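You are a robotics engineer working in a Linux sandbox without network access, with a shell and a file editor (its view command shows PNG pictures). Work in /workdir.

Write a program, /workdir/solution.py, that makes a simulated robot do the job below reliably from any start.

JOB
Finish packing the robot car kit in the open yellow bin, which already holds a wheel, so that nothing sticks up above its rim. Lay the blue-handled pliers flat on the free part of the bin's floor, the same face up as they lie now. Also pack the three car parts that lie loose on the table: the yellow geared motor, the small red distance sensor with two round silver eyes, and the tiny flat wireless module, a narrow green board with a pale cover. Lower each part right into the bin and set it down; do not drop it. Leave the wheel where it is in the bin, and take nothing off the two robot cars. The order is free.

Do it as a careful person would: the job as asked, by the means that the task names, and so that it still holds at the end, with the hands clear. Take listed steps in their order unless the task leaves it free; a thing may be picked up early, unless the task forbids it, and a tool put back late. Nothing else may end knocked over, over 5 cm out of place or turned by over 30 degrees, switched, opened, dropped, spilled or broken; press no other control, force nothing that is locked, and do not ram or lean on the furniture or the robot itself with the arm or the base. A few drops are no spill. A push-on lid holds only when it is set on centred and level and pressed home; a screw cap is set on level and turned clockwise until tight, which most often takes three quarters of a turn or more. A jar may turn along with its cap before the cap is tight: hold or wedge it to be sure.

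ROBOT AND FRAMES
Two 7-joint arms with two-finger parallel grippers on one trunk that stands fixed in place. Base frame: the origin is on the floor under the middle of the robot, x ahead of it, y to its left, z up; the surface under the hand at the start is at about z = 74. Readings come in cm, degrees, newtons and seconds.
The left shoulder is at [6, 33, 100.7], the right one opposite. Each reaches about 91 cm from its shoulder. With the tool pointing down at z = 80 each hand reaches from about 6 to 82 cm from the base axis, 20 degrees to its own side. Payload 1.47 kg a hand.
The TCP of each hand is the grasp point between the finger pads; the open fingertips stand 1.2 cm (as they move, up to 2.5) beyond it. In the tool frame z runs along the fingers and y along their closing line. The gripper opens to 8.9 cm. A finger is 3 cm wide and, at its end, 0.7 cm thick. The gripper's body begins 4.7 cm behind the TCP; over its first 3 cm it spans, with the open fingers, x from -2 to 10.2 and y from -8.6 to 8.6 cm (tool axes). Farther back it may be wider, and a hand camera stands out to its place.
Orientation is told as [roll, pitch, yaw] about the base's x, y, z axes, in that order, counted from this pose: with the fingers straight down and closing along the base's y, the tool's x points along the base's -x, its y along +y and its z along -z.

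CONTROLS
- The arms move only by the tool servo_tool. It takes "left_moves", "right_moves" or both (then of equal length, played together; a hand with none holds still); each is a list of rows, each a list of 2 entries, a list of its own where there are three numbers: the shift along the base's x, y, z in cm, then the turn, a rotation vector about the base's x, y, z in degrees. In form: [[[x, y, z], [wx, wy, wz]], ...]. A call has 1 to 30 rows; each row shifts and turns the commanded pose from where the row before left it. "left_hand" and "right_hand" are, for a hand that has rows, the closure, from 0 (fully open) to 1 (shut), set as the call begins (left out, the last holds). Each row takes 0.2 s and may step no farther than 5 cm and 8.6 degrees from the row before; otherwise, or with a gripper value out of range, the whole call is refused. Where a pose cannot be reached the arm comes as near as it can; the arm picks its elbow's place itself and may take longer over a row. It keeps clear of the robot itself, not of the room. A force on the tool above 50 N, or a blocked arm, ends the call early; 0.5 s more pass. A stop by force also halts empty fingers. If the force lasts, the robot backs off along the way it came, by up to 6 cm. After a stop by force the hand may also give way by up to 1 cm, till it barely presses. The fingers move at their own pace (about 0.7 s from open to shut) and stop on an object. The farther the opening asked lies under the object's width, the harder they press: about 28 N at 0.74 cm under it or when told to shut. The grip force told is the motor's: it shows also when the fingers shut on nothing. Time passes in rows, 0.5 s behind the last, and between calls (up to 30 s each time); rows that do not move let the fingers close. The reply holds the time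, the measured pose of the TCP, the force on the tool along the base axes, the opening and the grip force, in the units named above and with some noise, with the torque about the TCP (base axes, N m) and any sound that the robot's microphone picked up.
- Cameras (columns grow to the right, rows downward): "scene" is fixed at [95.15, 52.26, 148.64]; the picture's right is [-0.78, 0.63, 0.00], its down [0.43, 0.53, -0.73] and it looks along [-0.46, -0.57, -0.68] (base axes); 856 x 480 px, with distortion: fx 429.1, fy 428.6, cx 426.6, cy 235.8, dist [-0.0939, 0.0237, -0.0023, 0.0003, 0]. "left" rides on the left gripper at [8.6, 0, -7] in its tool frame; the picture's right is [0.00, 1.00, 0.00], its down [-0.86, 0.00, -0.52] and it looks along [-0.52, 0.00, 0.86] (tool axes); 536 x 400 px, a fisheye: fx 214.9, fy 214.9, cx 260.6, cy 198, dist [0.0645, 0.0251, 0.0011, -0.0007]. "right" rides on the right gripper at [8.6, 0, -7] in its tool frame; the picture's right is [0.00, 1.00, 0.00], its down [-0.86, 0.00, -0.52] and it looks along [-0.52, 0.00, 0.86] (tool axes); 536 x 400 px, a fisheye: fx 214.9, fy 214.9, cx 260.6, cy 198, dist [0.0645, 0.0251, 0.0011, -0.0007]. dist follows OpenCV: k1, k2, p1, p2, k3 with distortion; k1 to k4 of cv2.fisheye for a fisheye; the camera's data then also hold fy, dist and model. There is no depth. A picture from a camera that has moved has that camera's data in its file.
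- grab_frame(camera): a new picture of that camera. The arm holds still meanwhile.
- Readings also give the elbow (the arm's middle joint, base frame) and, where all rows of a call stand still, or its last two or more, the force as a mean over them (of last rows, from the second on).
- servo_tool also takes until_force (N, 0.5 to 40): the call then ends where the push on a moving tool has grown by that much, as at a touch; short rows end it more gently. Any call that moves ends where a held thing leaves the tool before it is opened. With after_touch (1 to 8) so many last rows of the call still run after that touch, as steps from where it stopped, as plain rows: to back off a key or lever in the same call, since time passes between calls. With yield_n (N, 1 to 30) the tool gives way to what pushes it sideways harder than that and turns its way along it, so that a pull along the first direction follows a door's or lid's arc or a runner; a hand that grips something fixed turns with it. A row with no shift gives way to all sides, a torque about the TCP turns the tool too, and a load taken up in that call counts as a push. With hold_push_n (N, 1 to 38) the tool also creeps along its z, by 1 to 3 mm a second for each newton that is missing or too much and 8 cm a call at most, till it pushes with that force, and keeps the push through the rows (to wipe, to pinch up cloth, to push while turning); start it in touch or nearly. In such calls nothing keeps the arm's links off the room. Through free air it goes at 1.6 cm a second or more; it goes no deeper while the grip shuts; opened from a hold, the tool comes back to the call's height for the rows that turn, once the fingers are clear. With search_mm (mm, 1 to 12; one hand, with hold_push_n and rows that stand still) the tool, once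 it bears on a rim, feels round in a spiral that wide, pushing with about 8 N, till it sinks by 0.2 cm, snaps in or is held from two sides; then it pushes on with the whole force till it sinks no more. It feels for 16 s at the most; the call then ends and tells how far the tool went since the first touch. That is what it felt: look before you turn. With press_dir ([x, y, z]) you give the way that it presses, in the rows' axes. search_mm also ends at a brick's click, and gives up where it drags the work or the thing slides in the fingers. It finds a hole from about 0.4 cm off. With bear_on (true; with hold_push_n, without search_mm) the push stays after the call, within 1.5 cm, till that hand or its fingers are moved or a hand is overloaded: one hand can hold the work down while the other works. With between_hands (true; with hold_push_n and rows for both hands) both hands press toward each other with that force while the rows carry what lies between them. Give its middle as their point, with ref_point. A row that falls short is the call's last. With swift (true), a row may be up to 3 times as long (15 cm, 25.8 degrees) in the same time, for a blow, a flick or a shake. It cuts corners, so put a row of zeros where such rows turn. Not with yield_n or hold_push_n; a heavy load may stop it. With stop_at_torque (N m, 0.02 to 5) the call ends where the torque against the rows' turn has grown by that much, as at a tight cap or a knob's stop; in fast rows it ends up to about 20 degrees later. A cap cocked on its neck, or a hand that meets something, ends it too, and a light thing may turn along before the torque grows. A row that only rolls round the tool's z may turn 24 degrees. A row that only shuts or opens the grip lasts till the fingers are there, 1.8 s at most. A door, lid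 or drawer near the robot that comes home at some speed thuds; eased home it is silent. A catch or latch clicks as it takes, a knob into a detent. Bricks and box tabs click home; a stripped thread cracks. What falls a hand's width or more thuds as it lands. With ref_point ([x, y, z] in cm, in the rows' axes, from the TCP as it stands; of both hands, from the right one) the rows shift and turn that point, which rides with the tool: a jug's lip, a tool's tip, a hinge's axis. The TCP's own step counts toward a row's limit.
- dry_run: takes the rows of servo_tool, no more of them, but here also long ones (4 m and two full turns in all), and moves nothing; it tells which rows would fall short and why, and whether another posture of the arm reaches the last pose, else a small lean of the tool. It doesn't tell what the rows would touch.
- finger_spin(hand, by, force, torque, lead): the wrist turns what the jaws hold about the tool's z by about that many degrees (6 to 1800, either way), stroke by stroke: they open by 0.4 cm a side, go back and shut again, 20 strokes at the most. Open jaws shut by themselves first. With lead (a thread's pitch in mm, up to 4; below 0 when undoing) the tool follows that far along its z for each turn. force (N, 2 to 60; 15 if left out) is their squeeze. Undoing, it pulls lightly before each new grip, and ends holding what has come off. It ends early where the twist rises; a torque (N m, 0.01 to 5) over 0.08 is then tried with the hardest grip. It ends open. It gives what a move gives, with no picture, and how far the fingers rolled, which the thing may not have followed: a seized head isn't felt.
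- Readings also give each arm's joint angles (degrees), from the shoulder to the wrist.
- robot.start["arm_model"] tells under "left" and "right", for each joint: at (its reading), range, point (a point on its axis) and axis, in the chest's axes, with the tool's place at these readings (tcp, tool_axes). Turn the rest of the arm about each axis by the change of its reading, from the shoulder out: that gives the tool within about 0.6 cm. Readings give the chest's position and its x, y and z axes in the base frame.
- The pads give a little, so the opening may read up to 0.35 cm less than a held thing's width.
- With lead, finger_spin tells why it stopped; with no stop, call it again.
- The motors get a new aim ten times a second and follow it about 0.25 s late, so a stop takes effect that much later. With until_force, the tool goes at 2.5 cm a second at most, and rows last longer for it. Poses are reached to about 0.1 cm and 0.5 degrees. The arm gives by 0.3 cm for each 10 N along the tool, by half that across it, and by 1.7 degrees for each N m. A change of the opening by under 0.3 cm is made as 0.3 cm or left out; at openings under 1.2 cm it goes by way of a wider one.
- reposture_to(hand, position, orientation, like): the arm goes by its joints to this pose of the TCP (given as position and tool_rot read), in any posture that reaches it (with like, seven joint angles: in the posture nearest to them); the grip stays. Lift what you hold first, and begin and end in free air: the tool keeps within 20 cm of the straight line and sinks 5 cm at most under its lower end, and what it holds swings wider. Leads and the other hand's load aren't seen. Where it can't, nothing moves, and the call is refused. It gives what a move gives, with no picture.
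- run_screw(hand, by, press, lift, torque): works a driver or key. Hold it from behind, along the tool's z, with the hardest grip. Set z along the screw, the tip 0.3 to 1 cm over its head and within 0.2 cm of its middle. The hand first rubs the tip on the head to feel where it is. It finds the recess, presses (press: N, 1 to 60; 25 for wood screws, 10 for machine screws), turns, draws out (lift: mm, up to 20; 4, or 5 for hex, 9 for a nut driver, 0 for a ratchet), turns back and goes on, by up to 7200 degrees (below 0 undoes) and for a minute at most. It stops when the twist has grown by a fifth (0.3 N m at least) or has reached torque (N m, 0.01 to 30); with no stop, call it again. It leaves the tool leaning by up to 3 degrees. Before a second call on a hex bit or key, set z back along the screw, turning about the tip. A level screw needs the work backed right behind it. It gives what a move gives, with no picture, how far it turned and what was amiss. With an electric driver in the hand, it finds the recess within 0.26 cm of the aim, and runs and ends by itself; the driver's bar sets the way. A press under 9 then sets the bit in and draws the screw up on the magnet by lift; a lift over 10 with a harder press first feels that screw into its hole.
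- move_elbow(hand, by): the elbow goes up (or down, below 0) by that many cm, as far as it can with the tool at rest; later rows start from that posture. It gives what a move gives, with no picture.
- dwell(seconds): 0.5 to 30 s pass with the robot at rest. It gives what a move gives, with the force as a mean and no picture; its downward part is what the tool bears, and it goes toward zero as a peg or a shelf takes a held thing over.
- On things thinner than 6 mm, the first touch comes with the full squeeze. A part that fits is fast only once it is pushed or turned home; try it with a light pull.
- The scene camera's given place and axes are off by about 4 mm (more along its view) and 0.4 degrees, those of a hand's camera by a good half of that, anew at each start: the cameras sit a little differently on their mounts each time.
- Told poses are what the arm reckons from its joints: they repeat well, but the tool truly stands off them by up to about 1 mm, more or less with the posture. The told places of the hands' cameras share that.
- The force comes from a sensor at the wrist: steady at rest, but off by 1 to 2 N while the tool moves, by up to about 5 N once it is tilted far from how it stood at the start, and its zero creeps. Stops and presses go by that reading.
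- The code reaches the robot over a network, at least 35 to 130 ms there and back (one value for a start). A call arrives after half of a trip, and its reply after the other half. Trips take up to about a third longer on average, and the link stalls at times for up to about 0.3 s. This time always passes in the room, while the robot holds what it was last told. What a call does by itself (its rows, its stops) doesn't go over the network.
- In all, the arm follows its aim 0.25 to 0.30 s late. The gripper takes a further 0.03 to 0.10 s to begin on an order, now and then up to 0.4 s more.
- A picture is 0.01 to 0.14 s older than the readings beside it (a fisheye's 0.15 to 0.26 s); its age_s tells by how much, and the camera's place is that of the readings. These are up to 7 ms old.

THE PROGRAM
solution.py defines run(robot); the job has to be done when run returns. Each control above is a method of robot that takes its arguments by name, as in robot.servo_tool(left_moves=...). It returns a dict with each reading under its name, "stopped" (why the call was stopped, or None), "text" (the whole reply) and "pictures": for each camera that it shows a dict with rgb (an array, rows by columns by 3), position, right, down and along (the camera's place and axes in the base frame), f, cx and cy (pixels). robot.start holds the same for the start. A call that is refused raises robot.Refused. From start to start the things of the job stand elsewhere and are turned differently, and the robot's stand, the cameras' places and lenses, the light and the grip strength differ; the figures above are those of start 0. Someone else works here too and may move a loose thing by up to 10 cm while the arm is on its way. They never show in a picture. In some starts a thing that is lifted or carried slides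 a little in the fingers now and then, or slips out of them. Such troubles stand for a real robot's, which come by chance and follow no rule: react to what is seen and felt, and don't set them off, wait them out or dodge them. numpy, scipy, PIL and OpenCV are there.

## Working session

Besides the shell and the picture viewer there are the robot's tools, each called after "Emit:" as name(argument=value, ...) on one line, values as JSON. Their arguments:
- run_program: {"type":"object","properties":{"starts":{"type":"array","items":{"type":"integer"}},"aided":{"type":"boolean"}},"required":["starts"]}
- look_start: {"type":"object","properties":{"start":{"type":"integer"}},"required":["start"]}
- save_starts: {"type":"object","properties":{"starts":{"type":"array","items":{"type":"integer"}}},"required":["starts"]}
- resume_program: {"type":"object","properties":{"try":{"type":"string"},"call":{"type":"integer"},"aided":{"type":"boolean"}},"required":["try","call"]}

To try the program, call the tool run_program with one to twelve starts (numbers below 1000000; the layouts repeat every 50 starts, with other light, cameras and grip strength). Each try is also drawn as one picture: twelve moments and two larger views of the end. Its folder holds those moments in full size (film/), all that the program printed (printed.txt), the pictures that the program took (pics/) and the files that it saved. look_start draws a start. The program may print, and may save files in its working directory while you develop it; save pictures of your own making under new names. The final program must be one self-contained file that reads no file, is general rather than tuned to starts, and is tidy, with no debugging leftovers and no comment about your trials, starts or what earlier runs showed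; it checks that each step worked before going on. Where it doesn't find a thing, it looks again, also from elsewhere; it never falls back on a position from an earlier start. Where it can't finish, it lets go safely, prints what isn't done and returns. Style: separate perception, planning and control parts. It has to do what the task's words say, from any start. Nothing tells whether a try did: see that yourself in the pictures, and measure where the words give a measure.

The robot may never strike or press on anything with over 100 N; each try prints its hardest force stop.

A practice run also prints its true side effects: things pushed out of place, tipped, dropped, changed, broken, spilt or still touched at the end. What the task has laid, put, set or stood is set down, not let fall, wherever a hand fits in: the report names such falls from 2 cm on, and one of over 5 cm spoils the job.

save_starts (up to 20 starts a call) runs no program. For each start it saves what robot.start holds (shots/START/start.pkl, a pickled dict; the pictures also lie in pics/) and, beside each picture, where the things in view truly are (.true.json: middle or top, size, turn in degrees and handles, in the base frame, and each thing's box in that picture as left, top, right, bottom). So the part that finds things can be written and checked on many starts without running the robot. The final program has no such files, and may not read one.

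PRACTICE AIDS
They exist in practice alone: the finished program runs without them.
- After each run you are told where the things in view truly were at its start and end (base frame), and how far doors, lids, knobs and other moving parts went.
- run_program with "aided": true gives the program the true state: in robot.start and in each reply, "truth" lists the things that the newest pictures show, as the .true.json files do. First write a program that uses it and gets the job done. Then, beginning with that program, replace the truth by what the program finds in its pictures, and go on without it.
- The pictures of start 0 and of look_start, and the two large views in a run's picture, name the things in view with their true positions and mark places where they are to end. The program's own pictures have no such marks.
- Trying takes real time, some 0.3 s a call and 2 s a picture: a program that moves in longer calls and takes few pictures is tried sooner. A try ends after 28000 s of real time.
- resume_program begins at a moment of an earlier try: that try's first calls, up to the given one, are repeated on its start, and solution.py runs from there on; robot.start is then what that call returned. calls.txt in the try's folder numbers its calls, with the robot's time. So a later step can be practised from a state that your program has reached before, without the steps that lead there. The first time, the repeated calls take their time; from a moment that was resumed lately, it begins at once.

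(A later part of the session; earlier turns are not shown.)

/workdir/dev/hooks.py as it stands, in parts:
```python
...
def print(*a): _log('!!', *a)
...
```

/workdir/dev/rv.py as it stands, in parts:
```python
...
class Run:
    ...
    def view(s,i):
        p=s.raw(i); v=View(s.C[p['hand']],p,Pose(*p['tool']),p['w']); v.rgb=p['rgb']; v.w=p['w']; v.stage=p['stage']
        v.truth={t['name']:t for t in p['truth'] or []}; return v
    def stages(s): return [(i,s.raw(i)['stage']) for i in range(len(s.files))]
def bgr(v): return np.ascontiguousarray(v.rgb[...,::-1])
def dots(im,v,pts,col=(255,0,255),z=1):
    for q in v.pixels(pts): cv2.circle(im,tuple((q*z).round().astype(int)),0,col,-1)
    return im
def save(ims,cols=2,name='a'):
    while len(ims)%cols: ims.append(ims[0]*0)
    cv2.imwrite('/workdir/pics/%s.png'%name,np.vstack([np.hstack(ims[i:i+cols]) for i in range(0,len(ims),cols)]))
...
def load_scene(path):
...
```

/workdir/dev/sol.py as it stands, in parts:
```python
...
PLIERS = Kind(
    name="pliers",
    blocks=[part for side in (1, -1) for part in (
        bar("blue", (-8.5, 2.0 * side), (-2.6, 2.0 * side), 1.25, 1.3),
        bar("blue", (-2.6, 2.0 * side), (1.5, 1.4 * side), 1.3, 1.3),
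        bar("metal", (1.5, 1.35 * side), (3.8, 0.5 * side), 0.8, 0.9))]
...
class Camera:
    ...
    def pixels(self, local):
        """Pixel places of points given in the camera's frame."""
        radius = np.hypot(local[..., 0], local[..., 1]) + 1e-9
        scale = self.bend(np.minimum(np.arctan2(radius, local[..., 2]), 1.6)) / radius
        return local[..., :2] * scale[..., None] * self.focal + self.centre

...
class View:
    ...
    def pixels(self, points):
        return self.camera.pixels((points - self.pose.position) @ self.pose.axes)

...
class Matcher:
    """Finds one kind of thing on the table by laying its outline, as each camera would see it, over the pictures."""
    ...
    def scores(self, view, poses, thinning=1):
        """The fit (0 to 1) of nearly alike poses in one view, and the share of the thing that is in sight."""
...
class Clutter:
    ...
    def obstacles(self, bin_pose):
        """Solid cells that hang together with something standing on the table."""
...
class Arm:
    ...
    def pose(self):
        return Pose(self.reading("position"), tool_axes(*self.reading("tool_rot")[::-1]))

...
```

```bash
cd /workdir; sed -n 1,330p src/g_plan.py
```

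```text
# ======================================================================================================
# Planning
# ======================================================================================================

SAFE_Z = TABLE_Z + 26.0
STAND_OFF = 7.0
TIP_GAP = 0.1
LAST_DESCENT = 0.6
RELEASE_PLAY = 0.6
ARM_RADIUS = 6.0
REGRASP_COST = 2.0
LEVELS = (FLOOR_HEIGHT, 1.1, 2.2, 3.1)
CRADLE_ROLL = 22.0
NARROW_OPENING = 1.5
LEAST_ROOM = 0.25
EASY_REACHES = (58.0, 48.0)


def lowest(pose, points):
    return pose.apply(points)[:, 2].min()


def at_height(pose, points, height):
    """The pose raised or lowered so that the lowest of the points is at that height."""
    return pose.shifted(UP * (height - lowest(pose, points)))


def blend(start, end, spacing, extra_yaw=0.0):
    """Poses from start (left out) to end along a straight line, with the tool's angles changing evenly."""
    first = tool_angles(start.axes)
    change = wrap(tool_angles(end.axes) - first) + [extra_yaw, 0, 0]
    count = int(np.ceil(max(np.linalg.norm(end.position - start.position) / spacing, np.abs(change).sum() / 8.0, 1)))
    return [Pose(start.position + share * (end.position - start.position), tool_axes(*(first + share * change)))
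            for share in np.arange(1, count + 1) / count]


def through(poses, spacing=3.0):
    return [pose for start, end in zip(poses, poses[1:]) if not alike(start, end, 0.05, 0.3)
            for pose in blend(start, end, spacing)]


def clearance(obstacles, poses, points):
    return float(obstacles(np.array([pose.apply(points) for pose in poses])).min())


def reaches(kinematics, obstacles, pose):
    """Whether the arm gets to the pose with its forearm clear of everything."""
    joints = kinematics.solve(pose)
    if joints is None:
        return False
    links = polyline(kinematics.forward(joints)[1][3:], 4.0)
    return links[:, 2].min() > TABLE_Z + ARM_RADIUS + 1 and obstacles(links).min() > ARM_RADIUS


def way_up(kinematics, obstacles, pose, points, height):
    """A pose at that height which a straight, clear line from the given pose leads to, or None."""
    top = at_height(pose, points, max(height, lowest(pose, points)))
    home = bearing(kinematics.shoulder - pose.position)
    back = -pose.axes[:, 2] * (top.position[2] - pose.position[2]) / max(-pose.axes[2, 2], 0.3) * [1, 1, 0]
    shifts = [0 * back, 0.5 * back, back]
    shifts += [pull * heading(home + side) for pull in (2.5, 5, 10, 16, 24) for side in (0, 40, -40)]
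    rooms = {}
    for share, enough in ((1.0, 1.5), (0.6, 0.7)):
        needed = np.clip(share * clearance(obstacles, [pose], points) - 0.3, 0.05, enough)
        for number, end in enumerate(map(top.shifted, shifts)):
            if number not in rooms:
                rooms[number] = clearance(obstacles, blend(pose, end, 1.5), points)
            if rooms[number] > needed:
                if reaches(kinematics, obstacles, end):
                    return end
                rooms[number] = -np.inf
    return None


def viewpoint(kinematics, mount, place, tilts, height=SAFE_Z):
    """A pose with the hand that high and its camera over the place, or as near to it as the arm reaches."""
    outward = bearing(place - kinematics.shoulder)
    for pull, tilt in itertools.product((0, 3, 6, 9, 12, -4, -8), tilts):
        axes = tool_axes(outward + 180, tilt)
        pose = Pose(place - pull * heading(outward) - axes @ mount.position, axes)
        pose = at_height(pose, hand_points(FULL_OPENING), height)
        if kinematics.solve(pose.shifted(heading(outward))) is not None and kinematics.solve(pose) is not None:
            return pose
    return None


def low_viewpoint(kinematics, mount, obstacles, place):
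    """A slanting pose as low over the place as there is room for, with a pose high above that leads to it; or None."""
    points = hand_points(NARROW_OPENING)
    for height in (4.0, 7.0, 11.0, 16.0):
        pose = viewpoint(kinematics, mount, place, (45,), TABLE_Z + height)
        if pose is not None and clearance(obstacles, [pose], points) > 2.0 and reaches(kinematics, obstacles, pose):
            entry = way_up(kinematics, obstacles, pose, points, SAFE_Z)
            if entry is not None:
                return entry, pose
    return None


@dataclass
class Load:
    """A thing in the fingers: its pose in the tool frame, and its own axis that pointed up as it lay."""
    kind: Kind
    site: Site
    held: Pose
    width: float
    up: np.ndarray

    @property
    def points(self):
        return np.vstack([hand_points(round(self.width, 1)), self.held.apply(self.kind.points(0.9))])

    def sighting(self, tool):
        return Sighting(self.kind, tool @ self.held, 0.0)

    def free_side_rise(self, tool):
        return np.degrees(np.arcsin((tool.axes @ self.held.axes @ self.site.free_side)[2]))

    def cradled(self, tool, rise=CRADLE_ROLL):
        """The tool rolled so that gravity draws the pliers shut."""
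        if self.site.free_side is None:
            return tool
        length = np.cross(tool.axes @ self.held.axes @ self.site.free_side, UP)
        roll = length / np.linalg.norm(length) * (rise - self.free_side_rise(tool))
        return Pose(tool.position, Rotation.from_rotvec(roll, degrees=True).as_matrix() @ tool.axes)


@dataclass
class Grasp:
    """A way to pinch a thing: at which site, from which side and how the tool is turned there."""
    kind: Kind
    site: Site
    flip: int
    skew: float
    tilt: float
    lean: float
    play: float

    @property
    def opening(self):
        skew, height = np.radians(abs(self.skew)), np.ptp(self.kind.points(20.0)[:, 2]) + 0.2
        pad_length = min(3.0, 2 * height / max(abs(np.sin(np.radians(2 * self.tilt))), 0.01))
        return min(self.site.width / np.cos(skew) + pad_length * np.tan(skew) + 2 * self.play, FULL_OPENING)

    def tool_pose(self, thing):
        """Fingertips just above the surface, with the low part of the pads about the site."""
        corners = thing.apply(self.kind.points(20.0))
        axes = tool_axes(bearing(thing.axes @ self.site.across) + 90 * self.flip + self.skew, self.tilt, self.lean)
        tip = tip_reach(self.site.width)
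        pad = lattice(steps(-1.5, 1.5, 0.25), [0], steps(tip - 3, tip, 0.1)) @ axes.T
        middle = pad[pad[:, 2] - pad[:, 2].min() < np.ptp(corners[:, 2]) - 0.2].mean(0)
        tips = lattice([-1.5, 1.5], np.array([-1, 1]) * (self.opening / 2 + 0.7), [tip])
        return at_height(Pose(thing.apply(self.site.point) - middle, axes), tips, corners[:, 2].min() + TIP_GAP)

    def load(self, thing):
        """How the thing sits in the fingers once the pads have squared it up."""
        local = self.tool_pose(thing).inverse() @ thing
        point, across = local.apply(self.site.point), local.axes @ self.site.across
        if self.kind is not PLIERS:
            axes = Rotation.align_vectors([[0, np.sign(across[1]), 0]], [across])[0].as_matrix() @ local.axes
            local = Pose(point - axes @ self.site.point, axes)
        up = np.eye(3)[np.argmax(np.abs(thing.axes[2]))]
        up = up * np.sign(thing.axes[2] @ up)
        return Load(self.kind, self.site, local.shifted([0, -point[1], 0]), self.site.width, up)

    def approach(self, thing):
        """The tool's poses along its fingers, from the stand-off down to where its last, vertical descent begins."""
        low = self.tool_pose(thing).shifted(UP * LAST_DESCENT)
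        return [low.shifted(-low.axes[:, 2] * back) for back in steps(STAND_OFF, 0.0, 1.2)]

    def same_way(self, other):
        return self.site is other.site and self.flip == other.flip and abs(self.tilt - other.tilt) < 15

    def awkwardness(self):
        return (self.site.cost + (self.tilt / 25) ** 2 * 0.5 + abs(self.skew) / 20 + abs(self.lean) / 30
                + 0.6 * (1.0 - self.play) * (self.kind is not PLIERS))


def grasp_choices(kind, thing):
    """All ways to pinch a thing. Pads that meet it much aslant would squeeze it out."""
    for site in kind.sites:
        slant = np.degrees(np.arcsin(np.clip((thing.axes @ site.across)[2], -1, 1)))
        lengthwise = site.width > 3
        skews = (0,) if kind is PLIERS else (0, -10, 10, -18, 18) if lengthwise else (0, -15, 15, -30, 30, -42, 42)
        tilts = (0, -10, 10, -20, 20, -30, 30, 40, 48, 55, 61)
        leans = (0,) if kind is MODULE or lengthwise else (0, -10, 10, -20, 20)
        plays = (0.55,) if kind is PLIERS else (1.0, 0.5)
        for flip, skew, tilt, lean, play in itertools.product((1, -1), skews, tilts, leans, plays):
            if abs(slant + flip * lean) < 28 and not (skew and lean) and tilt >= site.least_tilt:
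                yield Grasp(kind, site, flip, skew, tilt, lean, play)


def grasp_room(grasp, thing, obstacles):
    """The least clearance of the hand on its way down to the grasp."""
    pose = grasp.tool_pose(thing)
    if lowest(pose, BODY_POINTS) < TABLE_Z + 0.8:
        return -1.0
    return clearance(obstacles, grasp.approach(thing) + [pose], hand_points(round(grasp.opening, 1)))


def crowding(room):
    return 2.4 * max(0.0, 1.2 - room) ** 2 + 0.25 * max(0.0, 3.0 - room)


class FloorPlan:
    """Finds where in the bin, and with the hand turned how, a held thing can be set down from above."""
    CELL = 0.25
    LOW = np.array([-24.0, -28.0, 0.0])
    HIGH = np.array([24.0, 28.0, 14.0])

    def __init__(self, scene, kind, slack=0.0):
        self.kind, self.slack = kind, slack
        axes = [steps(low, high, self.CELL) for low, high in zip(self.LOW, self.HIGH)]
        places = lattice(axes[0], axes[1], [0]).reshape(len(axes[0]), -1, 3)
        fixed, packed = scene.prisms(places, kind)
        values = np.minimum(prism_distances(fixed, axes[2]), 1.6 * prism_distances(packed, axes[2]))
        self.values, self.strides = values.ravel(), np.array(values.strides) // values.itemsize
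        self.mirror = np.array([1.0 if scene.wheel[0] >= 0 else -1.0, 1.0])
        self.last = all(other is kind or other in scene.packed for other in KINDS)
        self.shuffle = np.random.default_rng(0).permutation
        self.hand_spots = {}
        self.spots = lattice(steps(-6, 6, 0.25), steps(-10, 9, 0.25), [0])

    def cells(self, points):
        return np.round((points - self.LOW) / self.CELL).astype(int)

    def narrow(self, points, spots, room):
        """Those of the spots where points about the TCP stay clear, and by how much."""
        cells = self.shuffle(self.cells(points[points[:, 2] < self.HIGH[2]]) @ self.strides)
        shifts = np.round(spots / self.CELL).astype(int) @ self.strides
        for group in np.split(cells, [12, 48, 160]):
            if len(group) and len(spots):
                room = np.minimum(room, self.values[shifts[:, None] + group].min(1))
                clear = room > 0.3 - 0.2 * self.slack
                spots, shifts, room = spots[clear], shifts[clear], room[clear]
        return spots, room

    def room_for_hand(self, opening, tilt, lean, level):
        """For each yaw that fits at all: its rotation, the spots and the clearance at each."""
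        key = (opening, tilt, lean, level)
        if key not in self.hand_spots:
            hand = hand_points(opening)
            points = at_height(Pose(np.zeros(3), tool_axes(0, tilt, lean)), hand, level).apply(hand)
            fits = [(rotation, *self.narrow(points @ rotation.T, self.spots, np.inf))
                    for rotation in map(turn, range(0, 360, 10))]
            self.hand_spots[key] = [fit for fit in fits if len(fit[1])]
        return self.hand_spots[key]

    def hindrance(self, points, spots):
        """For each spot, how much a thing with these points about it is in the way of those still to come."""
        if self.last:
            return 0.0
        points, spots = points[:, :2] * self.mirror, spots[:, :2] * self.mirror
        middle = (points.min(0) + points.max(0)) / 2
        if self.kind is PLIERS:
            return 0.7 * np.maximum(0, spots[:, 0] + points[points[:, 1] < middle[1], 0].max() - self.kind.slot[0])
        return np.abs(spots + middle - self.kind.slot) @ [0.3, 0.5]

    def options(self, load, level):
        """Tool poses at touch-down in the bin's frame with their costs, cheapest first."""
        thing, corners = load.held.apply(self.kind.points(0.9)), load.held.apply(self.kind.points(20.0))
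        opening = round(min(load.width + RELEASE_PLAY, FULL_OPENING), 1)
        points, up = np.vstack([thing, hand_points(opening)]), load.held.axes @ load.up
        underside = corners - np.outer(corners @ up - (corners @ up).min(), up)
        found = []
        for tilt, lean in itertools.product(range(-20, 41, 5), range(-25, 26, 5)):
            pose = at_height(Pose(np.zeros(3), tool_axes(0, tilt, lean)), points, level)
            fall = pose.apply(underside)[:, 2].max() - level
            if fall > 1.5 + 0.3 * self.slack or (pose.axes @ up)[2] < np.cos(np.radians(22 + 4 * self.slack)):
                continue
            if load.site.free_side and load.free_side_rise(pose) < 8.0 - 2.0 * self.slack:
                continue
            for rotation, spots, room in self.room_for_hand(opening, tilt, lean, level):
                turned = Pose(np.zeros(3), rotation) @ pose
                spots, room = self.narrow(turned.apply(thing), spots, room)
                if len(spots):
                    costs = (5.0 * np.maximum(0, 0.85 - room) ** 2 + 0.25 * np.maximum(0, 1.5 - room) + 0.4 * fall ** 2
                             + self.hindrance(turned.apply(corners), spots))
                    found.append((float(costs.min()), turned.shifted(spots[np.argmin(costs)])))
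        return sorted(found, key=lambda item: item[0])


def over_bin(pose, points):
    return at_height(pose, points, TABLE_Z + RIM_HEIGHT + 2.5)


def first_reachable(kinematics, obstacles, bin_pose, options, points):
    for cost, pose in options[:40]:
        if all(reaches(kinematics, obstacles, step) for step in (bin_pose @ pose, over_bin(bin_pose @ pose, points))):
            return cost, pose
    return np.inf, None


@dataclass
class Plan:
    """Which hand takes a thing and how; without a target in the bin it first brings it out into the open."""
    hand: str
    grasp: Grasp
    entry: Pose
    target: Pose
    level: float
    cost: float
    strain: float


def clear_grasps(grasps, thing, obstacles, shunned):
    """Those of the grasps that leave the hand room, with their costs, cheapest first."""
    queue = [(grasp.awkwardness() + 1.5 * sum(map(grasp.same_way, shunned)), number, False, grasp)
             for number, grasp in enumerate(grasps)]
    heapq.heapify(queue)
    while queue:
        cost, number, checked, grasp = heapq.heappop(queue)
        if checked:
            yield cost, grasp
        elif (room := grasp_room(grasp, thing, obstacles)) > LEAST_ROOM:
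            heapq.heappush(queue, (cost + crowding(room), number, True, grasp))


def way_in(kinematics, obstacles, grasp, thing):
    """The high pose from which an arm comes down to a grasp, or None if it cannot get there and lift the thing."""
    tool, stand_off, load = grasp.tool_pose(thing), grasp.approach(thing)[0], grasp.load(thing)
    outward = heading(bearing(thing.position - kinematics.shoulder))
    if not all(reaches(kinematics, obstacles, pose) for pose in (tool.shifted(outward), stand_off)):
        return None
    if way_up(kinematics, obstacles, lift_off(obstacles, load, tool), load.points, SAFE_Z) is None:
        return None
    return way_up(kinematics, obstacles, stand_off, hand_points(round(grasp.opening, 1)), SAFE_Z)


def plain_set_down(floor, thing):
```

```bash
cd /workdir; sed -n 331,640p src/g_plan.py; cat dev/rv.py dev/t_c.py
```

```text
    """The level in the bin (its floor, if there is room) and the cost of setting down from a plain grasp."""
    grasps = [grasp for grasp in grasp_choices(floor.kind, thing)
              if grasp.awkwardness() < 0.1 and grasp.tilt >= 0]
    for level in LEVELS:
        costs = [cost for grasp in grasps for cost, _ in floor.options(grasp.load(thing), level)[:1]]
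        if costs:
            return level, min(costs)
    return FLOOR_HEIGHT, 5.0


def plan_pick(scene, sighting, arms, last_hand, shunned):
    """The cheapest clear and reachable grasp, counting what it leaves for setting the thing down."""
    kind, thing = sighting.kind, sighting.pose
    obstacles, floor = scene.obstacle_field(kind), FloorPlan(scene, kind)
    level, plain_cost = plain_set_down(floor, thing)
    best, options = None, {}
    for cost, grasp in clear_grasps(grasp_choices(kind, thing), thing, obstacles, shunned):
        if best is not None and (cost + plain_cost - 0.9 >= best.cost or len(options) >= 60):
            break
        key = (id(grasp.site), grasp.flip, grasp.tilt, grasp.lean)
        if key in options:
            continue
        load = grasp.load(thing)
        for hand, kinematics in arms.items():
            entry = way_in(kinematics, obstacles, grasp, thing)
            if entry is None:
                continue
            if key not in options:
                options[key] = floor.options(load, level)
            place_cost, target = first_reachable(kinematics, obstacles, scene.bin_pose, options[key], load.points)
            if place_cost > plain_cost + REGRASP_COST:
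                place_cost, target = plain_cost + REGRASP_COST, None
            stretch = np.linalg.norm((thing.position - kinematics.shoulder)[:2])
            total = cost + place_cost + 0.005 * stretch + 0.05 * (hand != last_hand)
            if best is None or total < best.cost:
                best = Plan(hand, grasp, entry, target, level, total, cost)
    return best


def plan_set_down(scene, kinematics, load, tool, level, shunned):
    """The best tool pose at touch-down in the bin's frame, rather one that turns the tool little, or None."""
    def bother(pose):
        return angle_between(pose.axes, axes) / 200 + sum(alike(pose, other, 2.0, 40.0) for other in shunned)

    axes = (scene.bin_pose.inverse() @ tool).axes
    options = [(cost + bother(pose), pose) for cost, pose in FloorPlan(scene, load.kind, 1.0).options(load, level)]
    options.sort(key=lambda item: item[0])
    return first_reachable(kinematics, scene.obstacle_field(), scene.bin_pose, options, load.points)[1]


def lift_off(obstacles, load, tool):
    """Where to lift a load first: straight up or, where there is more room that way, back along the fingers."""
    def tightness(end):
        return sum(np.maximum(0, 1.5 - obstacles(pose.apply(load.points))).sum() for pose in blend(tool, end, 1.0))

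    ends = [tool.shifted(5.0 * (1 - share) * UP - share * STAND_OFF * tool.axes[:, 2]) for share in (0.0, 0.5, 1.0)]
    return min(ends, key=tightness)


def crossings(shoulder, load, start, end):
    """Ways between two poses at one height: direct, or turning the upright tool at either end or within easy reach."""
    def upright(place, pose):
        tool = load.cradled(Pose(place, tool_axes(tool_angles(pose.axes)[0])))
        return at_height(tool, load.points, lowest(start, load.points))

    outward = heading(bearing((start.position + end.position) / 2 - shoulder))
    hubs = [end.position, start.position] + [shoulder + reach * outward for reach in EASY_REACHES]
    legs = [(load.cradled(start), load.cradled(end)), (start, load.cradled(end))]
    legs += [(upright(place, start), upright(place, end)) for place in hubs]
    for first, last in legs:
        short = wrap(tool_angles(last.axes)[0] - tool_angles(first.axes)[0])
        for extra_yaw in (0.0, -360.0 * np.sign(short)):
            yield through([start, first]) + blend(first, last, 3.0, extra_yaw) + through([last, end])


def plan_carry(scene, kinematics, load, tool, joints, goal):
    """Closely spaced poses on the lowest clear way to the goal, rather one with room for a load that sags; or None."""
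    obstacles, points = scene.obstacle_field(), load.points
    least = max(lowest(goal, points), min(lowest(tool, points), SAFE_Z))
    for needed, height in itertools.product((4.0, 1.5), steps(least, max(least, SAFE_Z), 3.0)):
        start, end = (way_up(kinematics, obstacles, pose, points, height) for pose in (tool, goal))
        if start is None or end is None:
            continue
        for crossing in crossings(kinematics.shoulder, load, start, end):
            poses = through([tool, start]) + crossing + through([end, goal])
            if clearance(obstacles, crossing, points) > needed and kinematics.tracks(joints, poses):
                return poses
    return None


def headroom(obstacles):
    """How far each place on the table lies outside (or inside) the obstacles; a hand needs more room higher up."""
    room = np.minimum(obstacles.values[:, :, 12:].min(2) / 1.6, obstacles.values.min(2))
    room = room - ndimage.distance_transform_edt(room <= 0, obstacles.cell)
    return Field(obstacles.origin, obstacles.cell, room[..., None])


def open_place(scene, kinematics, load, tools, suits=None):
    """A pose near one of the tool's, and turned like it, that sets the load down in the open; or None.

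    The tool's poses are in order of preference. `suits` may tell whether a pose of the thing will do.
    """
    obstacles, clutter, points = scene.obstacle_field(), scene.clutter, load.points
    margin = ndimage.distance_transform_edt(clutter.table) * clutter.CELL
    room = np.minimum(headroom(obstacles).values[..., 0], margin)[::3, ::3].ravel()
    places, room = lattice(clutter.axes[0][::3], clutter.axes[1][::3], [0.0])[room > 3], room[room > 3]
    stretch = np.linalg.norm((places - kinematics.shoulder)[:, :2], axis=1)
    costs = np.maximum(0, 6.5 - room) ** 2 + 0.5 * np.maximum(0, stretch - 66) + 0.5 * np.maximum(0, 40 - stretch)
    options = []
    for rank, tool in enumerate(load.cradled(tool, 10.0) for tool in tools):
        shifts = places - (tool @ load.held).position * [1, 1, 0]
        poses = map(at_height(tool, points, TABLE_Z).shifted, shifts)
        options += zip(costs + 0.1 * np.linalg.norm(shifts, axis=1) + rank, poses)
    for _, pose in sorted(options, key=lambda item: item[0]):
        if (clearance(obstacles, [pose], points) > 1.5 and reaches(kinematics, obstacles, pose)
                and (suits is None or suits(pose @ load.held))):
            return pose
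    return None


@dataclass
class Stroke:
    """A move of the pliers' jaws that rakes a thing out from under the clutter's edge.

    The jaws go in along their length on a course, from `run_up` before the thing, and at the end draw back by
    `run_out`. Each kind of stroke gives the thing's `track` and the `pliers_poses`.
    """
    thing: Sighting
    course: float
    length: int
    run_up: float = field(default=0.0, init=False)
    run_out: float = field(default=0.0, init=False)

    def tool_poses(self, load):
        return [pose @ load.held.inverse() for pose in self.pliers_poses(self.ROLL * load.site.free_side[1])]

    def same_way(self, other):
        return (type(self) is type(other) and abs(self.course - other.course) < 20
                and alike(self.thing.pose, other.thing.pose, 2.5, ANY_ANGLE))


@dataclass
class Sweep(Stroke):
    """The jaws go in beside the thing and push it across, swinging like a wiper.

    They meet it at `contact` ahead of the pliers' middle.
    """
    side: int
    contact: float
    swing: float

    GAP = 1.55
    PITCH = 8.0
    ROLL = 8.0
    CLEAR_BEHIND = -3.0

    def frames(self):
        """Level frames on the table under the jaws while they go across, a centimetre apart."""
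        pose, across = self.thing.pose, self.side * heading(self.course + 90)
        beside = (pose.apply(self.thing.kind.points(20.0)) @ across).max() - pose.position @ across + self.GAP
        frames = [flat_pose(*(pose.position + beside * across)[:2], self.course)]
        for course in self.course - self.side * self.swing * np.linspace(0, 1, self.length + 1)[1:]:
            frames.append(Pose(frames[-1].position + heading(course - 90 * self.side), turn(course)))
        return frames

    def track(self):
        return [frame @ self.frames[0].inverse() @ self.thing.pose for frame in self.frames]

    def pliers_poses(self, roll=0.0):
        first, last = self.frames[0], self.frames[-1]
        aside = last.shifted(self.side * last.axes[:, 1])
        going = [first.shifted(-back * first.axes[:, 0]) for back in steps(self.run_up, 0, 1.0)[:-1]] + self.frames
        leaving = [aside.shifted(-back * last.axes[:, 0]) for back in steps(0, self.run_out, 1.5)]
        axes = turn(0, self.PITCH, roll)
        offset = at_height(Pose(-self.contact * axes[:, 0], axes), PLIERS.points(20.0), 0.0)
        return [frame @ offset for frame in going + leaving]

    def awkwardness(self):
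        return 2.0 * (self.contact - 5.2) + 0.01 * self.swing


@dataclass
class Pull(Stroke):
    """The jaws go in over a flat thing and dip behind it; their sloping underside draws it back by its far edge."""
    pitch: float

    NOD = 6.0
    NOD_POINT = np.array([-4.5, 0.0, 0.0])
    ROLL = 14.0
    CLEAR_BEHIND = -5.0

    def track(self):
        return [self.thing.pose.shifted(-back * heading(self.course)) for back in range(self.length + 1)]

    def pliers_poses(self, roll=0.0):
        def drawn_back(pose, distances):
            return [pose.shifted(-distance * along) for distance in distances]

        thing, along = self.thing.pose, heading(self.course)
        offsets = self.thing.kind.points(0.3) @ thing.axes.T @ turn(self.course)
        behind = offsets[np.abs(offsets[:, 1]) < 0.6, 0].max() + 0.4 + 0.3 / np.tan(np.radians(self.pitch))
        corners, axes = PLIERS.points(20.0), turn(self.course, self.pitch, roll)
        middle = thing.position + behind * along - corners[:, 0].max() * axes[:, 0]
        dipped = at_height(Pose(middle, axes), corners, TABLE_Z)
        axes = turn(self.course, self.pitch - self.NOD, roll)
        raised = Pose(dipped.apply(self.NOD_POINT) - axes @ self.NOD_POINT, axes)
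        going = drawn_back(dipped, [self.run_up]) + drawn_back(raised, steps(self.run_up, 0, 1.0))
        pulling = drawn_back(dipped, range(self.length + 1))
        return going + pulling + drawn_back(raised, self.length + steps(0, self.run_out, 1.5))

    def awkwardness(self):
        return 0.1 * (18 - self.pitch)


def stroke_choices(sighting):
    for course, length, side in itertools.product(range(-90, 91, 10), (6, 9, 12, 15), (1, -1)):
        for contact, swing in itertools.product((5.2, 6.2), (0, 20, 40, 60)):
            if swing <= 5 * length:
                yield Sweep(sighting, course, length, side, contact, swing)
    if sighting.pose.apply(sighting.kind.points(20.0))[:, 2].max() < TABLE_Z + 0.8:
        for course, length, pitch in itertools.product(range(-90, 91, 5), (9, 12, 15, 18), (13, 18)):
            yield Pull(sighting, course, length, pitch)


def way_out(obstacles, pliers):
    """How far the pliers have to draw back along their length until their front half is free to rise, or None."""
    points, along = PLIERS.points(1.0), heading(bearing(pliers.axes[:, 0]))
    raised = np.vstack([pliers.apply(points[points[:, 0] > -3]) + UP * height for height in steps(0, 6, 1.5)])
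    return next((back for back in range(6, 20) if obstacles(raised - back * along).min() > 1.5), None)


def intrusion(obstacles, room, poses, points):
    """About how much room that may be taken (in cubic cm) the points go through.

    It counts the more, the deeper it lies in the clutter, and the higher: close to the table it is mostly mere shade.
    """
    swept = np.vstack([pose.apply(points) for pose in poses])
    cells = 0.5 * np.unique(np.round(swept[obstacles(swept) < LEAST_ROOM] / 0.5), axis=0)
    if not len(cells):
        return 0.0
    weights = 0.5 + (np.minimum(room(cells), 0) / 4) ** 4 + 6.0 * np.clip(cells[:, 2] - TABLE_Z - 1.5, 0, 1)
    return weights.sum() / 8


def rated_strokes(scene, sighting, tried):
    """Strokes with their costs, cheapest first: they keep out of the clutter and leave the thing in the open."""
    obstacles = scene.obstacle_field(sighting.kind, PLIERS)
    room, points = headroom(obstacles), PLIERS.points()
    rated = []
    for stroke in stroke_choices(sighting):
        rooms = room(np.array([pose.position for pose in stroke.track]))
        if rooms[-1] < max(rooms[0], 0) + 1.0:
            continue
        pliers = stroke.pliers_poses()
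        stroke.run_up, stroke.run_out = way_out(obstacles, pliers[0]), way_out(obstacles, pliers[-1])
        if stroke.run_up is None or stroke.run_out is None:
            continue
        pliers = stroke.pliers_poses()
        if clearance(obstacles, pliers[::2], points[points[:, 0] < stroke.CLEAR_BEHIND]) > LEAST_ROOM:
            cost = (0.1 * intrusion(obstacles, room, pliers, points)
                    + 0.2 * intrusion(obstacles, room, stroke.track, sighting.kind.points())
                    + 1.5 * (rooms[0] - rooms.min()) + 0.2 * max(0.0, 6.0 - rooms[-1]) ** 2
                    + stroke.awkwardness() + 0.1 * stroke.length + 0.15 * stroke.track[-1].position[0]
                    + 8.0 * sum(map(stroke.same_way, tried)))
            rated.append((cost, stroke))
    return sorted(rated, key=lambda item: item[0])


def rake_picks(scene, arms, shunned):
    """Picks of the pliers far back on a handle. Those without an entry have no room where the pliers lie now."""
    pliers, obstacles = scene.loose[PLIERS].pose, scene.obstacle_field(PLIERS)
    grasps = [grasp for grasp in grasp_choices(PLIERS, pliers) if grasp.site.point[0] < -3 and not grasp.lean]
    costs = {id(grasp): cost for cost, grasp in clear_grasps(grasps, pliers, obstacles, shunned)}
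    for grasp, (hand, kinematics) in itertools.product(grasps, arms.items()):
        entry = way_in(kinematics, obstacles, grasp, pliers) if id(grasp) in costs else None
        cost = costs[id(grasp)] if entry else grasp.awkwardness() + 2 * REGRASP_COST
        yield Plan(hand, grasp, entry, None, FLOOR_HEIGHT, cost, cost)


def plan_rake(scene, sighting, arms, shunned, tried):
    """A pick of the pliers and a stroke to make with them, or two Nones.

    As a last resort the hand may graze the clutter's fringe.
    """
    obstacles = scene.obstacle_field(sighting.kind, PLIERS)
    picks = [(pick, pick.grasp.load(scene.loose[PLIERS].pose)) for pick in rake_picks(scene, arms, shunned)]
    best, least, depths = (None, None), np.inf, headroom(obstacles)
    for (stroke_cost, stroke), (pick, load) in itertools.product(rated_strokes(scene, sighting, tried), picks):
        if stroke_cost + pick.cost >= least:
            continue
        kinematics, tools, hand = arms[pick.hand], stroke.tool_poses(load), hand_points(round(load.width, 1))
        room = clearance(obstacles, tools, hand)
        graze = intrusion(obstacles, depths, tools, hand) if room < LEAST_ROOM else 0.0
        cost = stroke_cost + pick.cost + 2 * crowding(room) + 15 * (room < 0.7) + 0.2 * graze
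        if (graze < 35 and cost < least and all(reaches(kinematics, obstacles, tool) for tool in tools[::4])
                and kinematics.tracks(kinematics.solve(tools[0]), tools)
                and all(way_up(kinematics, obstacles, tool.shifted(UP * 2), load.points, SAFE_Z)
                        for tool in (tools[0], tools[-1]))):
            best, least = (pick, stroke), cost
    return best
import sys; sys.path.insert(0,'/workdir/dev'); sys.path.insert(0,'/workdir')
import numpy as np, cv2, glob, pickle, time
from cam import tile
import sol
from sol import *
np.set_printoptions(precision=2, suppress=True, linewidth=170)
class Run:
    def __init__(s,name):
        s.dir=sorted(glob.glob('/workdir/runs/%s*'%name))[0]; s.files=sorted(glob.glob(s.dir+'/v*.pkl')); s.C={}
        P=[]
        for f in s.files[:14]:
            p=pickle.load(open(f,'rb'))
            if p['stage']=='survey': P.append(p)
        for h in('left','right'):
            Q=[p for p in P if p['hand']==h]
            s.C[h]=Camera(Q[0],Pose(*Q[0]['tool'])); s.C[h].calibrate(Q)
            if hasattr(s.C[h],'balance'): s.C[h].balance([(p,Pose(*p['tool']),p['w']) for p in Q])
    def raw(s,i): return pickle.load(open(s.files[i],'rb'))
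    def view(s,i):
        p=s.raw(i); v=View(s.C[p['hand']],p,Pose(*p['tool']),p['w']); v.rgb=p['rgb']; v.w=p['w']; v.stage=p['stage']
        v.truth={t['name']:t for t in p['truth'] or []}; return v
    def stages(s): return [(i,s.raw(i)['stage']) for i in range(len(s.files))]
def bgr(v): return np.ascontiguousarray(v.rgb[...,::-1])
def dots(im,v,pts,col=(255,0,255),z=1):
    for q in v.pixels(pts): cv2.circle(im,tuple((q*z).round().astype(int)),0,col,-1)
    return im
def save(ims,cols=2,name='a'):
    while len(ims)%cols: ims.append(ims[0]*0)
    cv2.imwrite('/workdir/pics/%s.png'%name,np.vstack([np.hstack(ims[i:i+cols]) for i in range(0,len(ims),cols)]))
from data import truepose, show
def parts(M,v,pose,on_table=True):
    g=M.outline((pose.position-v.pose.position)@pose.axes); out=[]
    for n,p in g.items():
        c=sample(v.layers,v.pixels(pose.apply(p)))
        out.append('%s %s bare %.2f fit %.2f'%(n,np.median(c[:,:3],0),np.maximum(c[:,3]-1,0).mean(),likeness(n if n not in('rim','halo') else 'pale',c).mean()))
    return '\n   '.join(out)
KN={k.name:k for k in KINDS}
def carried(R,i,v):
    l=R.raw(i)['load']; return l and Sighting(KN[l['kind']],v.tool@Pose(*l['held']),1)
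def truebin(v):
    t=v.truth['parts bin']; return flat_pose(*t['centre'][:2],t['yaw']) if 'centre' in t else flat_pose(*t['top'][:2],t['yaw'])
import gzip
def load_scene(path):
    d=pickle.load(gzip.open(glob.glob('/workdir/runs/'+path)[0],'rb'))
    sc=Scene(Pose(*d['bin']),d['wheel']); c=sc.clutter
    c.solid=np.unpackbits(d['solid'])[:c.solid.size].reshape(c.solid.shape).astype(bool); c.table=d['table']
    sc.loose={KN[k]:Sighting(KN[k],Pose(*v),1) for k,v in d['loose'].items()}
    sc.packed={KN[k]:Pose(*v) for k,v in d['packed'].items()}
    K={h:Kinematics(d['start'],h) for h in('left','right')}
    r=d['readings']
    tools={h:Pose(np.array(r[h+'_position']),tool_axes(*r[h+'_tool_rot'][::-1])) for h in K}
    joints={h:np.radians(r[h+'_joint angles']) for h in K}
    loads={h:Load(KN[l[0]],KN[l[0]].sites[l[1]],Pose(*l[2]),l[3],l[4]) for h,l in d['loads'].items()}
    return sc,K,tools,joints,loads
class FakeTeam: pass
def rebuild(name,last=None,kinds=(MODULE,),poses=None):
    R=Run(name); S=R.stages(); sv=[R.view(i) for i,s in S if s=='survey']
    sc=Scout(FakeTeam()); b=find_bin(sv); sc.scene=Scene(b,find_wheel(sv,b))
    for k in KINDS: sc.note(sc.sightings(k,sv),k.sure)
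    for k,p in (poses or {}).items(): sc.scene.loose[k]=Sighting(k,p,1)
    for v in sv: sc.map(v)
    for k in KINDS:
        if k not in kinds and k is not SENSOR: sc.scene.loose.pop(k,None)
    for i,s in S:
        if s in('plan','search') and (last is None or i<=last): sc.map(R.view(i))
    return sc.scene,R
from rv import *
sc,K,tools,joints,loads=load_scene('060_start42/scene113.gz')
p=sc.loose[PLIERS].pose; ob=sc.obstacle_field(PLIERS)
print(p.position,bearing(p.axes[:,0]))
G=list(clear_grasps(grasp_choices(PLIERS,p),p,ob,[])); print(len(G))
for c,g in G[:3]:
    tool,so,ld=g.tool_pose(p),g.approach(p)[0],g.load(p)
    lo=lift_off(ob,ld,tool)
    print('%.2f'%c,g.site.point,g.tilt,[reaches(k,ob,tool) for k in K.values()],[way_up(k,ob,lo,ld.points,SAFE_Z) is not None for k in K.values()],'lift',lo.position-tool.position, 'clear',clearance(ob,[lo],ld.points),clearance(ob,[tool],ld.points))
    for z in range(0,22,2):
        P=tool.shifted(UP*z).apply(ld.points); d=ob(P); print('  ',z,'%.2f'%d.min(),P[d.argmin()])
c=sc.clutter; O=c.obstacles(sc.bin_pose)
H=(O*np.arange(1,O.shape[2]+1)).max(2)*0.5
im=cv2.applyColorMap((H*12).clip(0,255).astype(np.uint8),cv2.COLORMAP_JET); im[H==0]=255
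for q in p.apply(PLIERS.points()): im[tuple(((q[:2]-c.LOW[:2])/c.CELL).round().astype(int))]=0
cv2.imwrite('/workdir/pics/a.png',cv2.resize(im[::-1,::-1],None,fx=3,fy=3,interpolation=cv2.INTER_NEAREST))
```

```bash
cd /workdir/dev; cat > t_c2.py <<'EOF'
from rv import *
R=Run('060_start42'); S=R.stages(); print(S)
sc,K,tools,joints,loads=load_scene('060_start42/scene113.gz')
sg=sc.loose[PLIERS]; M=Matcher(PLIERS)
ims=[]
for i,s in S:
    v=R.view(i); (score,),(seen,)=M.scores(v,[sg.pose])
    d=np.linalg.norm(v.pose.position-sg.pose.position)
    if d<45: print(i,s,'%.2f %.2f d %.0f'%(score,seen,d))
EOF
python3 t_c2.py; cat /workdir/runs/060_start42/log.txt | head -60
```

```text
[(0, 'survey'), (1, 'survey'), (2, 'survey'), (3, 'survey'), (4, 'survey'), (5, 'survey'), (6, 'survey'), (7, 'survey'), (8, 'survey'), (9, 'survey'), (10, 'survey'), (11, 'survey'), (12, 'close_in'), (13, 'stow'), (14, 'confirm'), (15, 'plan'), (16, 'plan'), (17, 'plan'), (18, 'plan'), (19, 'plan'), (20, 'plan'), (21, 'plan'), (22, 'plan'), (23, 'plan'), (24, 'plan'), (25, 'plan'), (26, 'plan'), (27, 'close_in'), (28, 'stow'), (29, 'confirm'), (30, 'close_in'), (31, 'stow'), (32, 'confirm')]
3 survey 0.70 0.56 d 44
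4 survey 0.83 1.00 d 39
5 survey 0.73 0.62 d 42
9 survey 0.37 0.31 d 45
10 survey 0.84 1.00 d 39
11 survey 0.24 0.25 d 43
12 close_in 0.00 0.00 d 15
13 stow 0.75 1.00 d 29
14 confirm 0.80 1.00 d 42
15 plan 0.84 1.00 d 37
16 plan 0.86 1.00 d 39
17 plan 0.81 0.85 d 39
18 plan 0.83 1.00 d 40
19 plan 0.82 1.00 d 40
20 plan 0.89 1.00 d 39
21 plan 0.80 1.00 d 32
22 plan 0.82 1.00 d 31
23 plan 0.80 1.00 d 27
24 plan 0.82 1.00 d 30
25 plan 0.86 0.84 d 24
26 plan 0.82 0.99 d 29
27 close_in 0.89 0.88 d 25
28 stow 0.84 1.00 d 28
29 confirm 0.80 1.00 d 41
30 close_in 0.82 0.70 d 28
31 stow 0.81 1.00 d 28
32 confirm 0.79 1.00 d 42
[ 46|38] survey [46.08 15.04] 0.0 true [46.0, 15.0] 0.0 wheel [3.5 5.5] wire 0.82 [83.98 15.52] | plie 0.84 [62.83  2.06] | gear 0.74 [ 57.63 -17.1 ] | dist 0.85 [75.41 13.99]
[ 46|38] plan geared right site [0.5  0.   1.83] flip 1 skew 0 tilt 10 lean 0 play 1.0 strain 0.37 cost 1.18 lvl 0.4 -> [ 3.25 -1.  ] [180.  10.  -5.]
[ 46|38] plan distan left site [0.  0.  1.6] flip 1 skew 0 tilt 10 lean 0 play 1.0 strain 0.19 cost 0.81 lvl 0.4 -> [ 3.5 -4. ] [180.  10.   5.]
[ 46|38] plan wirele left site [0.  0.  1.6] flip 1 skew 0 tilt -30 lean 0 play 1.0 strain 0.80 cost 3.06 lvl 0.4 -> [ 0.75 -7.  ] [-120.  -20.   20.]
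[ 87|44] close_in #12 0.77 err [ 0.4   0.01 -0.05] -0 tilt 0/0
[100|50] pinch w 1.60 held [1.36 0.   2.47]
[112|52] carry w 1.60 q [ 20.  -5.   6. 137.  39.  35.  59.] elbow z 130
[114|54]   held #13 w 1.60 err [-0.07 -0.38 -0.12] 0 tilt 20/21
[114|54] measure_bin [45.95 14.68] 0.1 true [46.0, 15.0] 0.0
[130|58] lower True early -0.15 at [ 0.75 -7.    3.82] [-120.  -20.   20.] F [0.2 0.4 0.4] w 1.60
[141|65] confirm #14 True err [ 0.23 -0.11 -0.05] -1 tilt 0/0 at [ 1.87 -6.69  0.65] bin [45.95 14.68] 0.1 true [46.0, 15.0] 0.0
[206|113]   setback there is no room for the hand at it in 
[206|113] !! pliers: there is no room for the hand at it
[206|113] plan geared right site [0.5  0.   1.83] flip 1 skew 0 tilt 10 lean 0 play 1.0 strain 0.33 cost 1.19 lvl 0.4 -> [ 3.25 -1.  ] [180.  10.  -5.]
[237|120] close_in #27 0.81 err [0.06 0.13 0.  ] -0 tilt 0/0
[250|126] pinch w 1.82 held [-0.52  0.    1.7 ]
[255|127] carry w 1.82 q [ 41.  27.   9.  92. -11.  51.  54.] elbow z 124
[256|129]   held #28 w 1.82 err [ 0.11 -0.02  0.05] 0 tilt 5/5
[256|129] measure_bin [46.11 15.04] -0.3 true [46.0, 15.0] 0.0
[273|133] lower True early -0.01 at [ 3.   -1.    3.33] [180.  10.  -5.] F [-0.3 -0.4  0.2] w 1.82
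[284|140] confirm #29 True err [0.23 0.18 0.  ] -6 tilt 0/0 at [ 2.92 -0.64  1.5 ] bin [46.11 15.04] -0.3 true [46.0, 15.0] 0.0
[284|140] plan distan left site [0.  0.  1.6] flip 1 skew 0 tilt 10 lean 0 play 1.0 strain 0.19 cost 1.51 lvl 0.4 -> [ 2.75 -4.  ] [170.  10.  15.]
[309|146] close_in #30 0.76 err [ 0.11 -0.09  0.  ] 1 tilt 17/17
[322|152] pinch w 1.34 held [-0.22  0.    2.19]
[326|153] carry w 1.34 q [ 14.  -2.   9. 132.  20.  40.  -3.] elbow z 130
[327|155]   held #31 w 1.34 err [-0.05 -0.12 -0.19] -0 tilt 15/14
[327|155] measure_bin [46.03 15.02] -0.1 true [46.0, 15.0] 0.0
[345|159] lower True early -0.26 at [ 3.   -3.75  3.88] [180.  15.  15.] F [ 0.  -0.1 -0.1] w 1.34
[356|166] confirm #32 True err [ 0.28 -0.12  0.  ] -2 tilt 17/17 at [ 3.67 -4.43  1.3 ] bin [46.03 15.02] -0.1 true [46.0, 15.0] 0.0
[358|167] !! Not done: pliers
```

```bash
cd /workdir/dev; cat > t_c3.py <<'EOF'
from rv import *
R=Run('060_start42')
sc,K,tools,joints,loads=load_scene('060_start42/scene113.gz')
sg=sc.loose[PLIERS]; c=sc.clutter; O=c.obstacles(sc.bin_pose)
P=c.LOW+np.argwhere(O)*c.CELL
P=P[np.linalg.norm((P-sg.pose.position)[:,:2],axis=1)<12]
print(np.unique(P[:,2],return_counts=True))
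ims=[]
for i in (20,25,23):
    v=R.view(i); z=3
    ctr=v.pixels(sg.pose.position).round().astype(int)
    im=cv2.resize(bgr(v),None,fx=z,fy=z,interpolation=cv2.INTER_CUBIC)
    im2=im.copy(); b=cv2.resize(v.bare.astype(np.uint8),None,fx=z,fy=z,interpolation=cv2.INTER_NEAREST)>0
    im2[b]=(im2[b]*0.6+np.array([0,100,0])).astype(np.uint8)
    dots(im2,v,P[P[:,2]<74.5],(255,0,255),z)
    x0,y0=max(0,ctr[0]*z-250),max(0,ctr[1]*z-200)
    for k in (im,im2):
        t=np.zeros((400,500,3),np.uint8); q=k[y0:y0+400,x0:x0+500]; t[:q.shape[0],:q.shape[1]]=q; ims.append(t)
save(ims,2)
EOF
python3 t_c3.py
```

```text
(array([74.25, 74.75, 75.25, 75.75, 76.25, 76.75, 77.25, 77.75, 78.25, 78.75, 79.25, 79.75, 80.25, 80.75, 81.25, 81.75]), array([149, 159, 168, 152, 385, 342, 290, 220, 152, 103,  62,  38,  25,  17,  10,   8]))
```

View /workdir/pics/a.png

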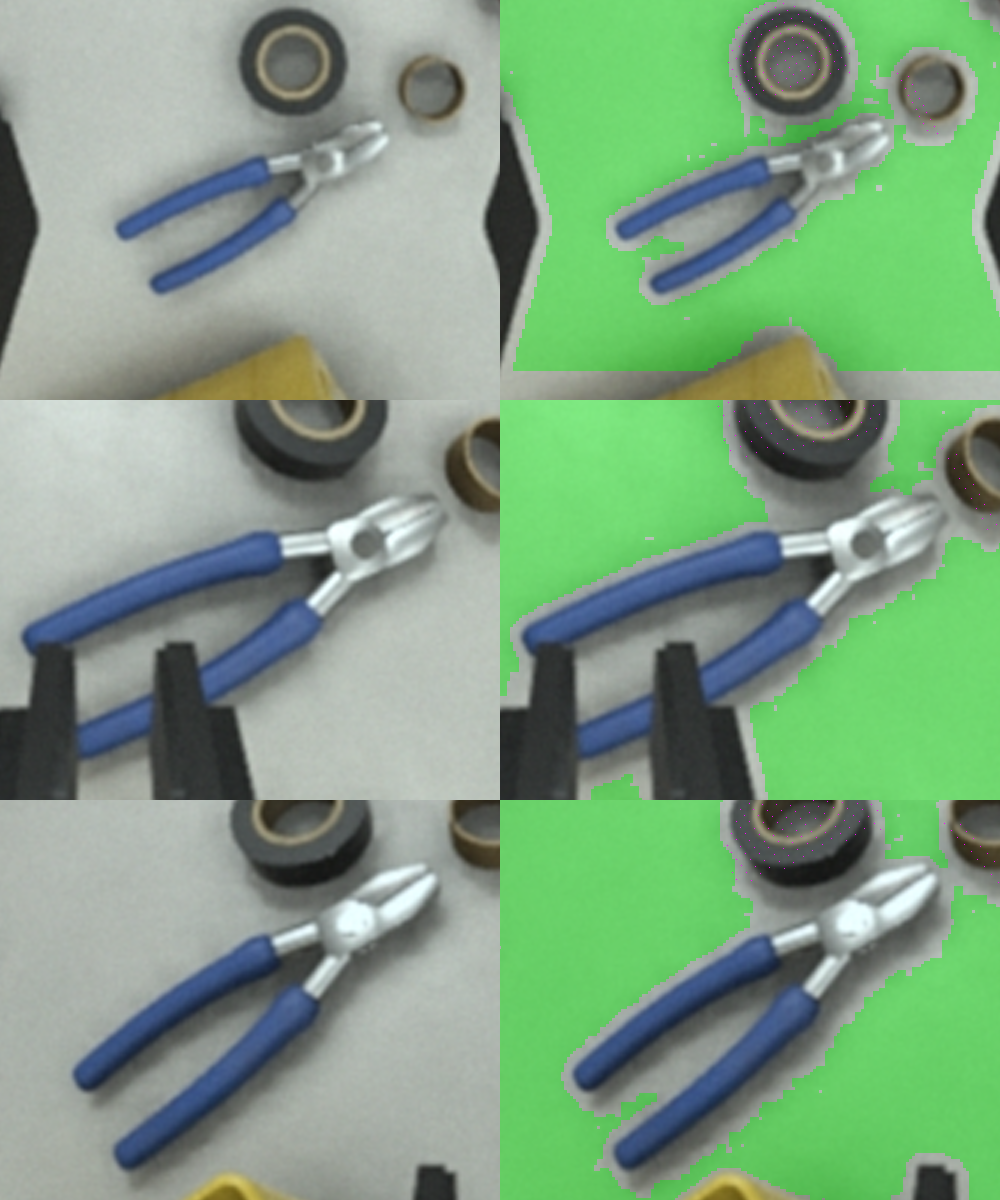

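```bash
cd /workdir/dev; cat > t_c4.py <<'EOF'
from rv import *
R=Run('060_start42')
ims=[cv2.resize(bgr(R.view(i)),None,fx=1.5,fy=1.5,interpolation=cv2.INTER_CUBIC) for i in (2,3,8,9)]
save(ims,2)
EOF
python3 t_c4.py
```

```text
(no output)
```

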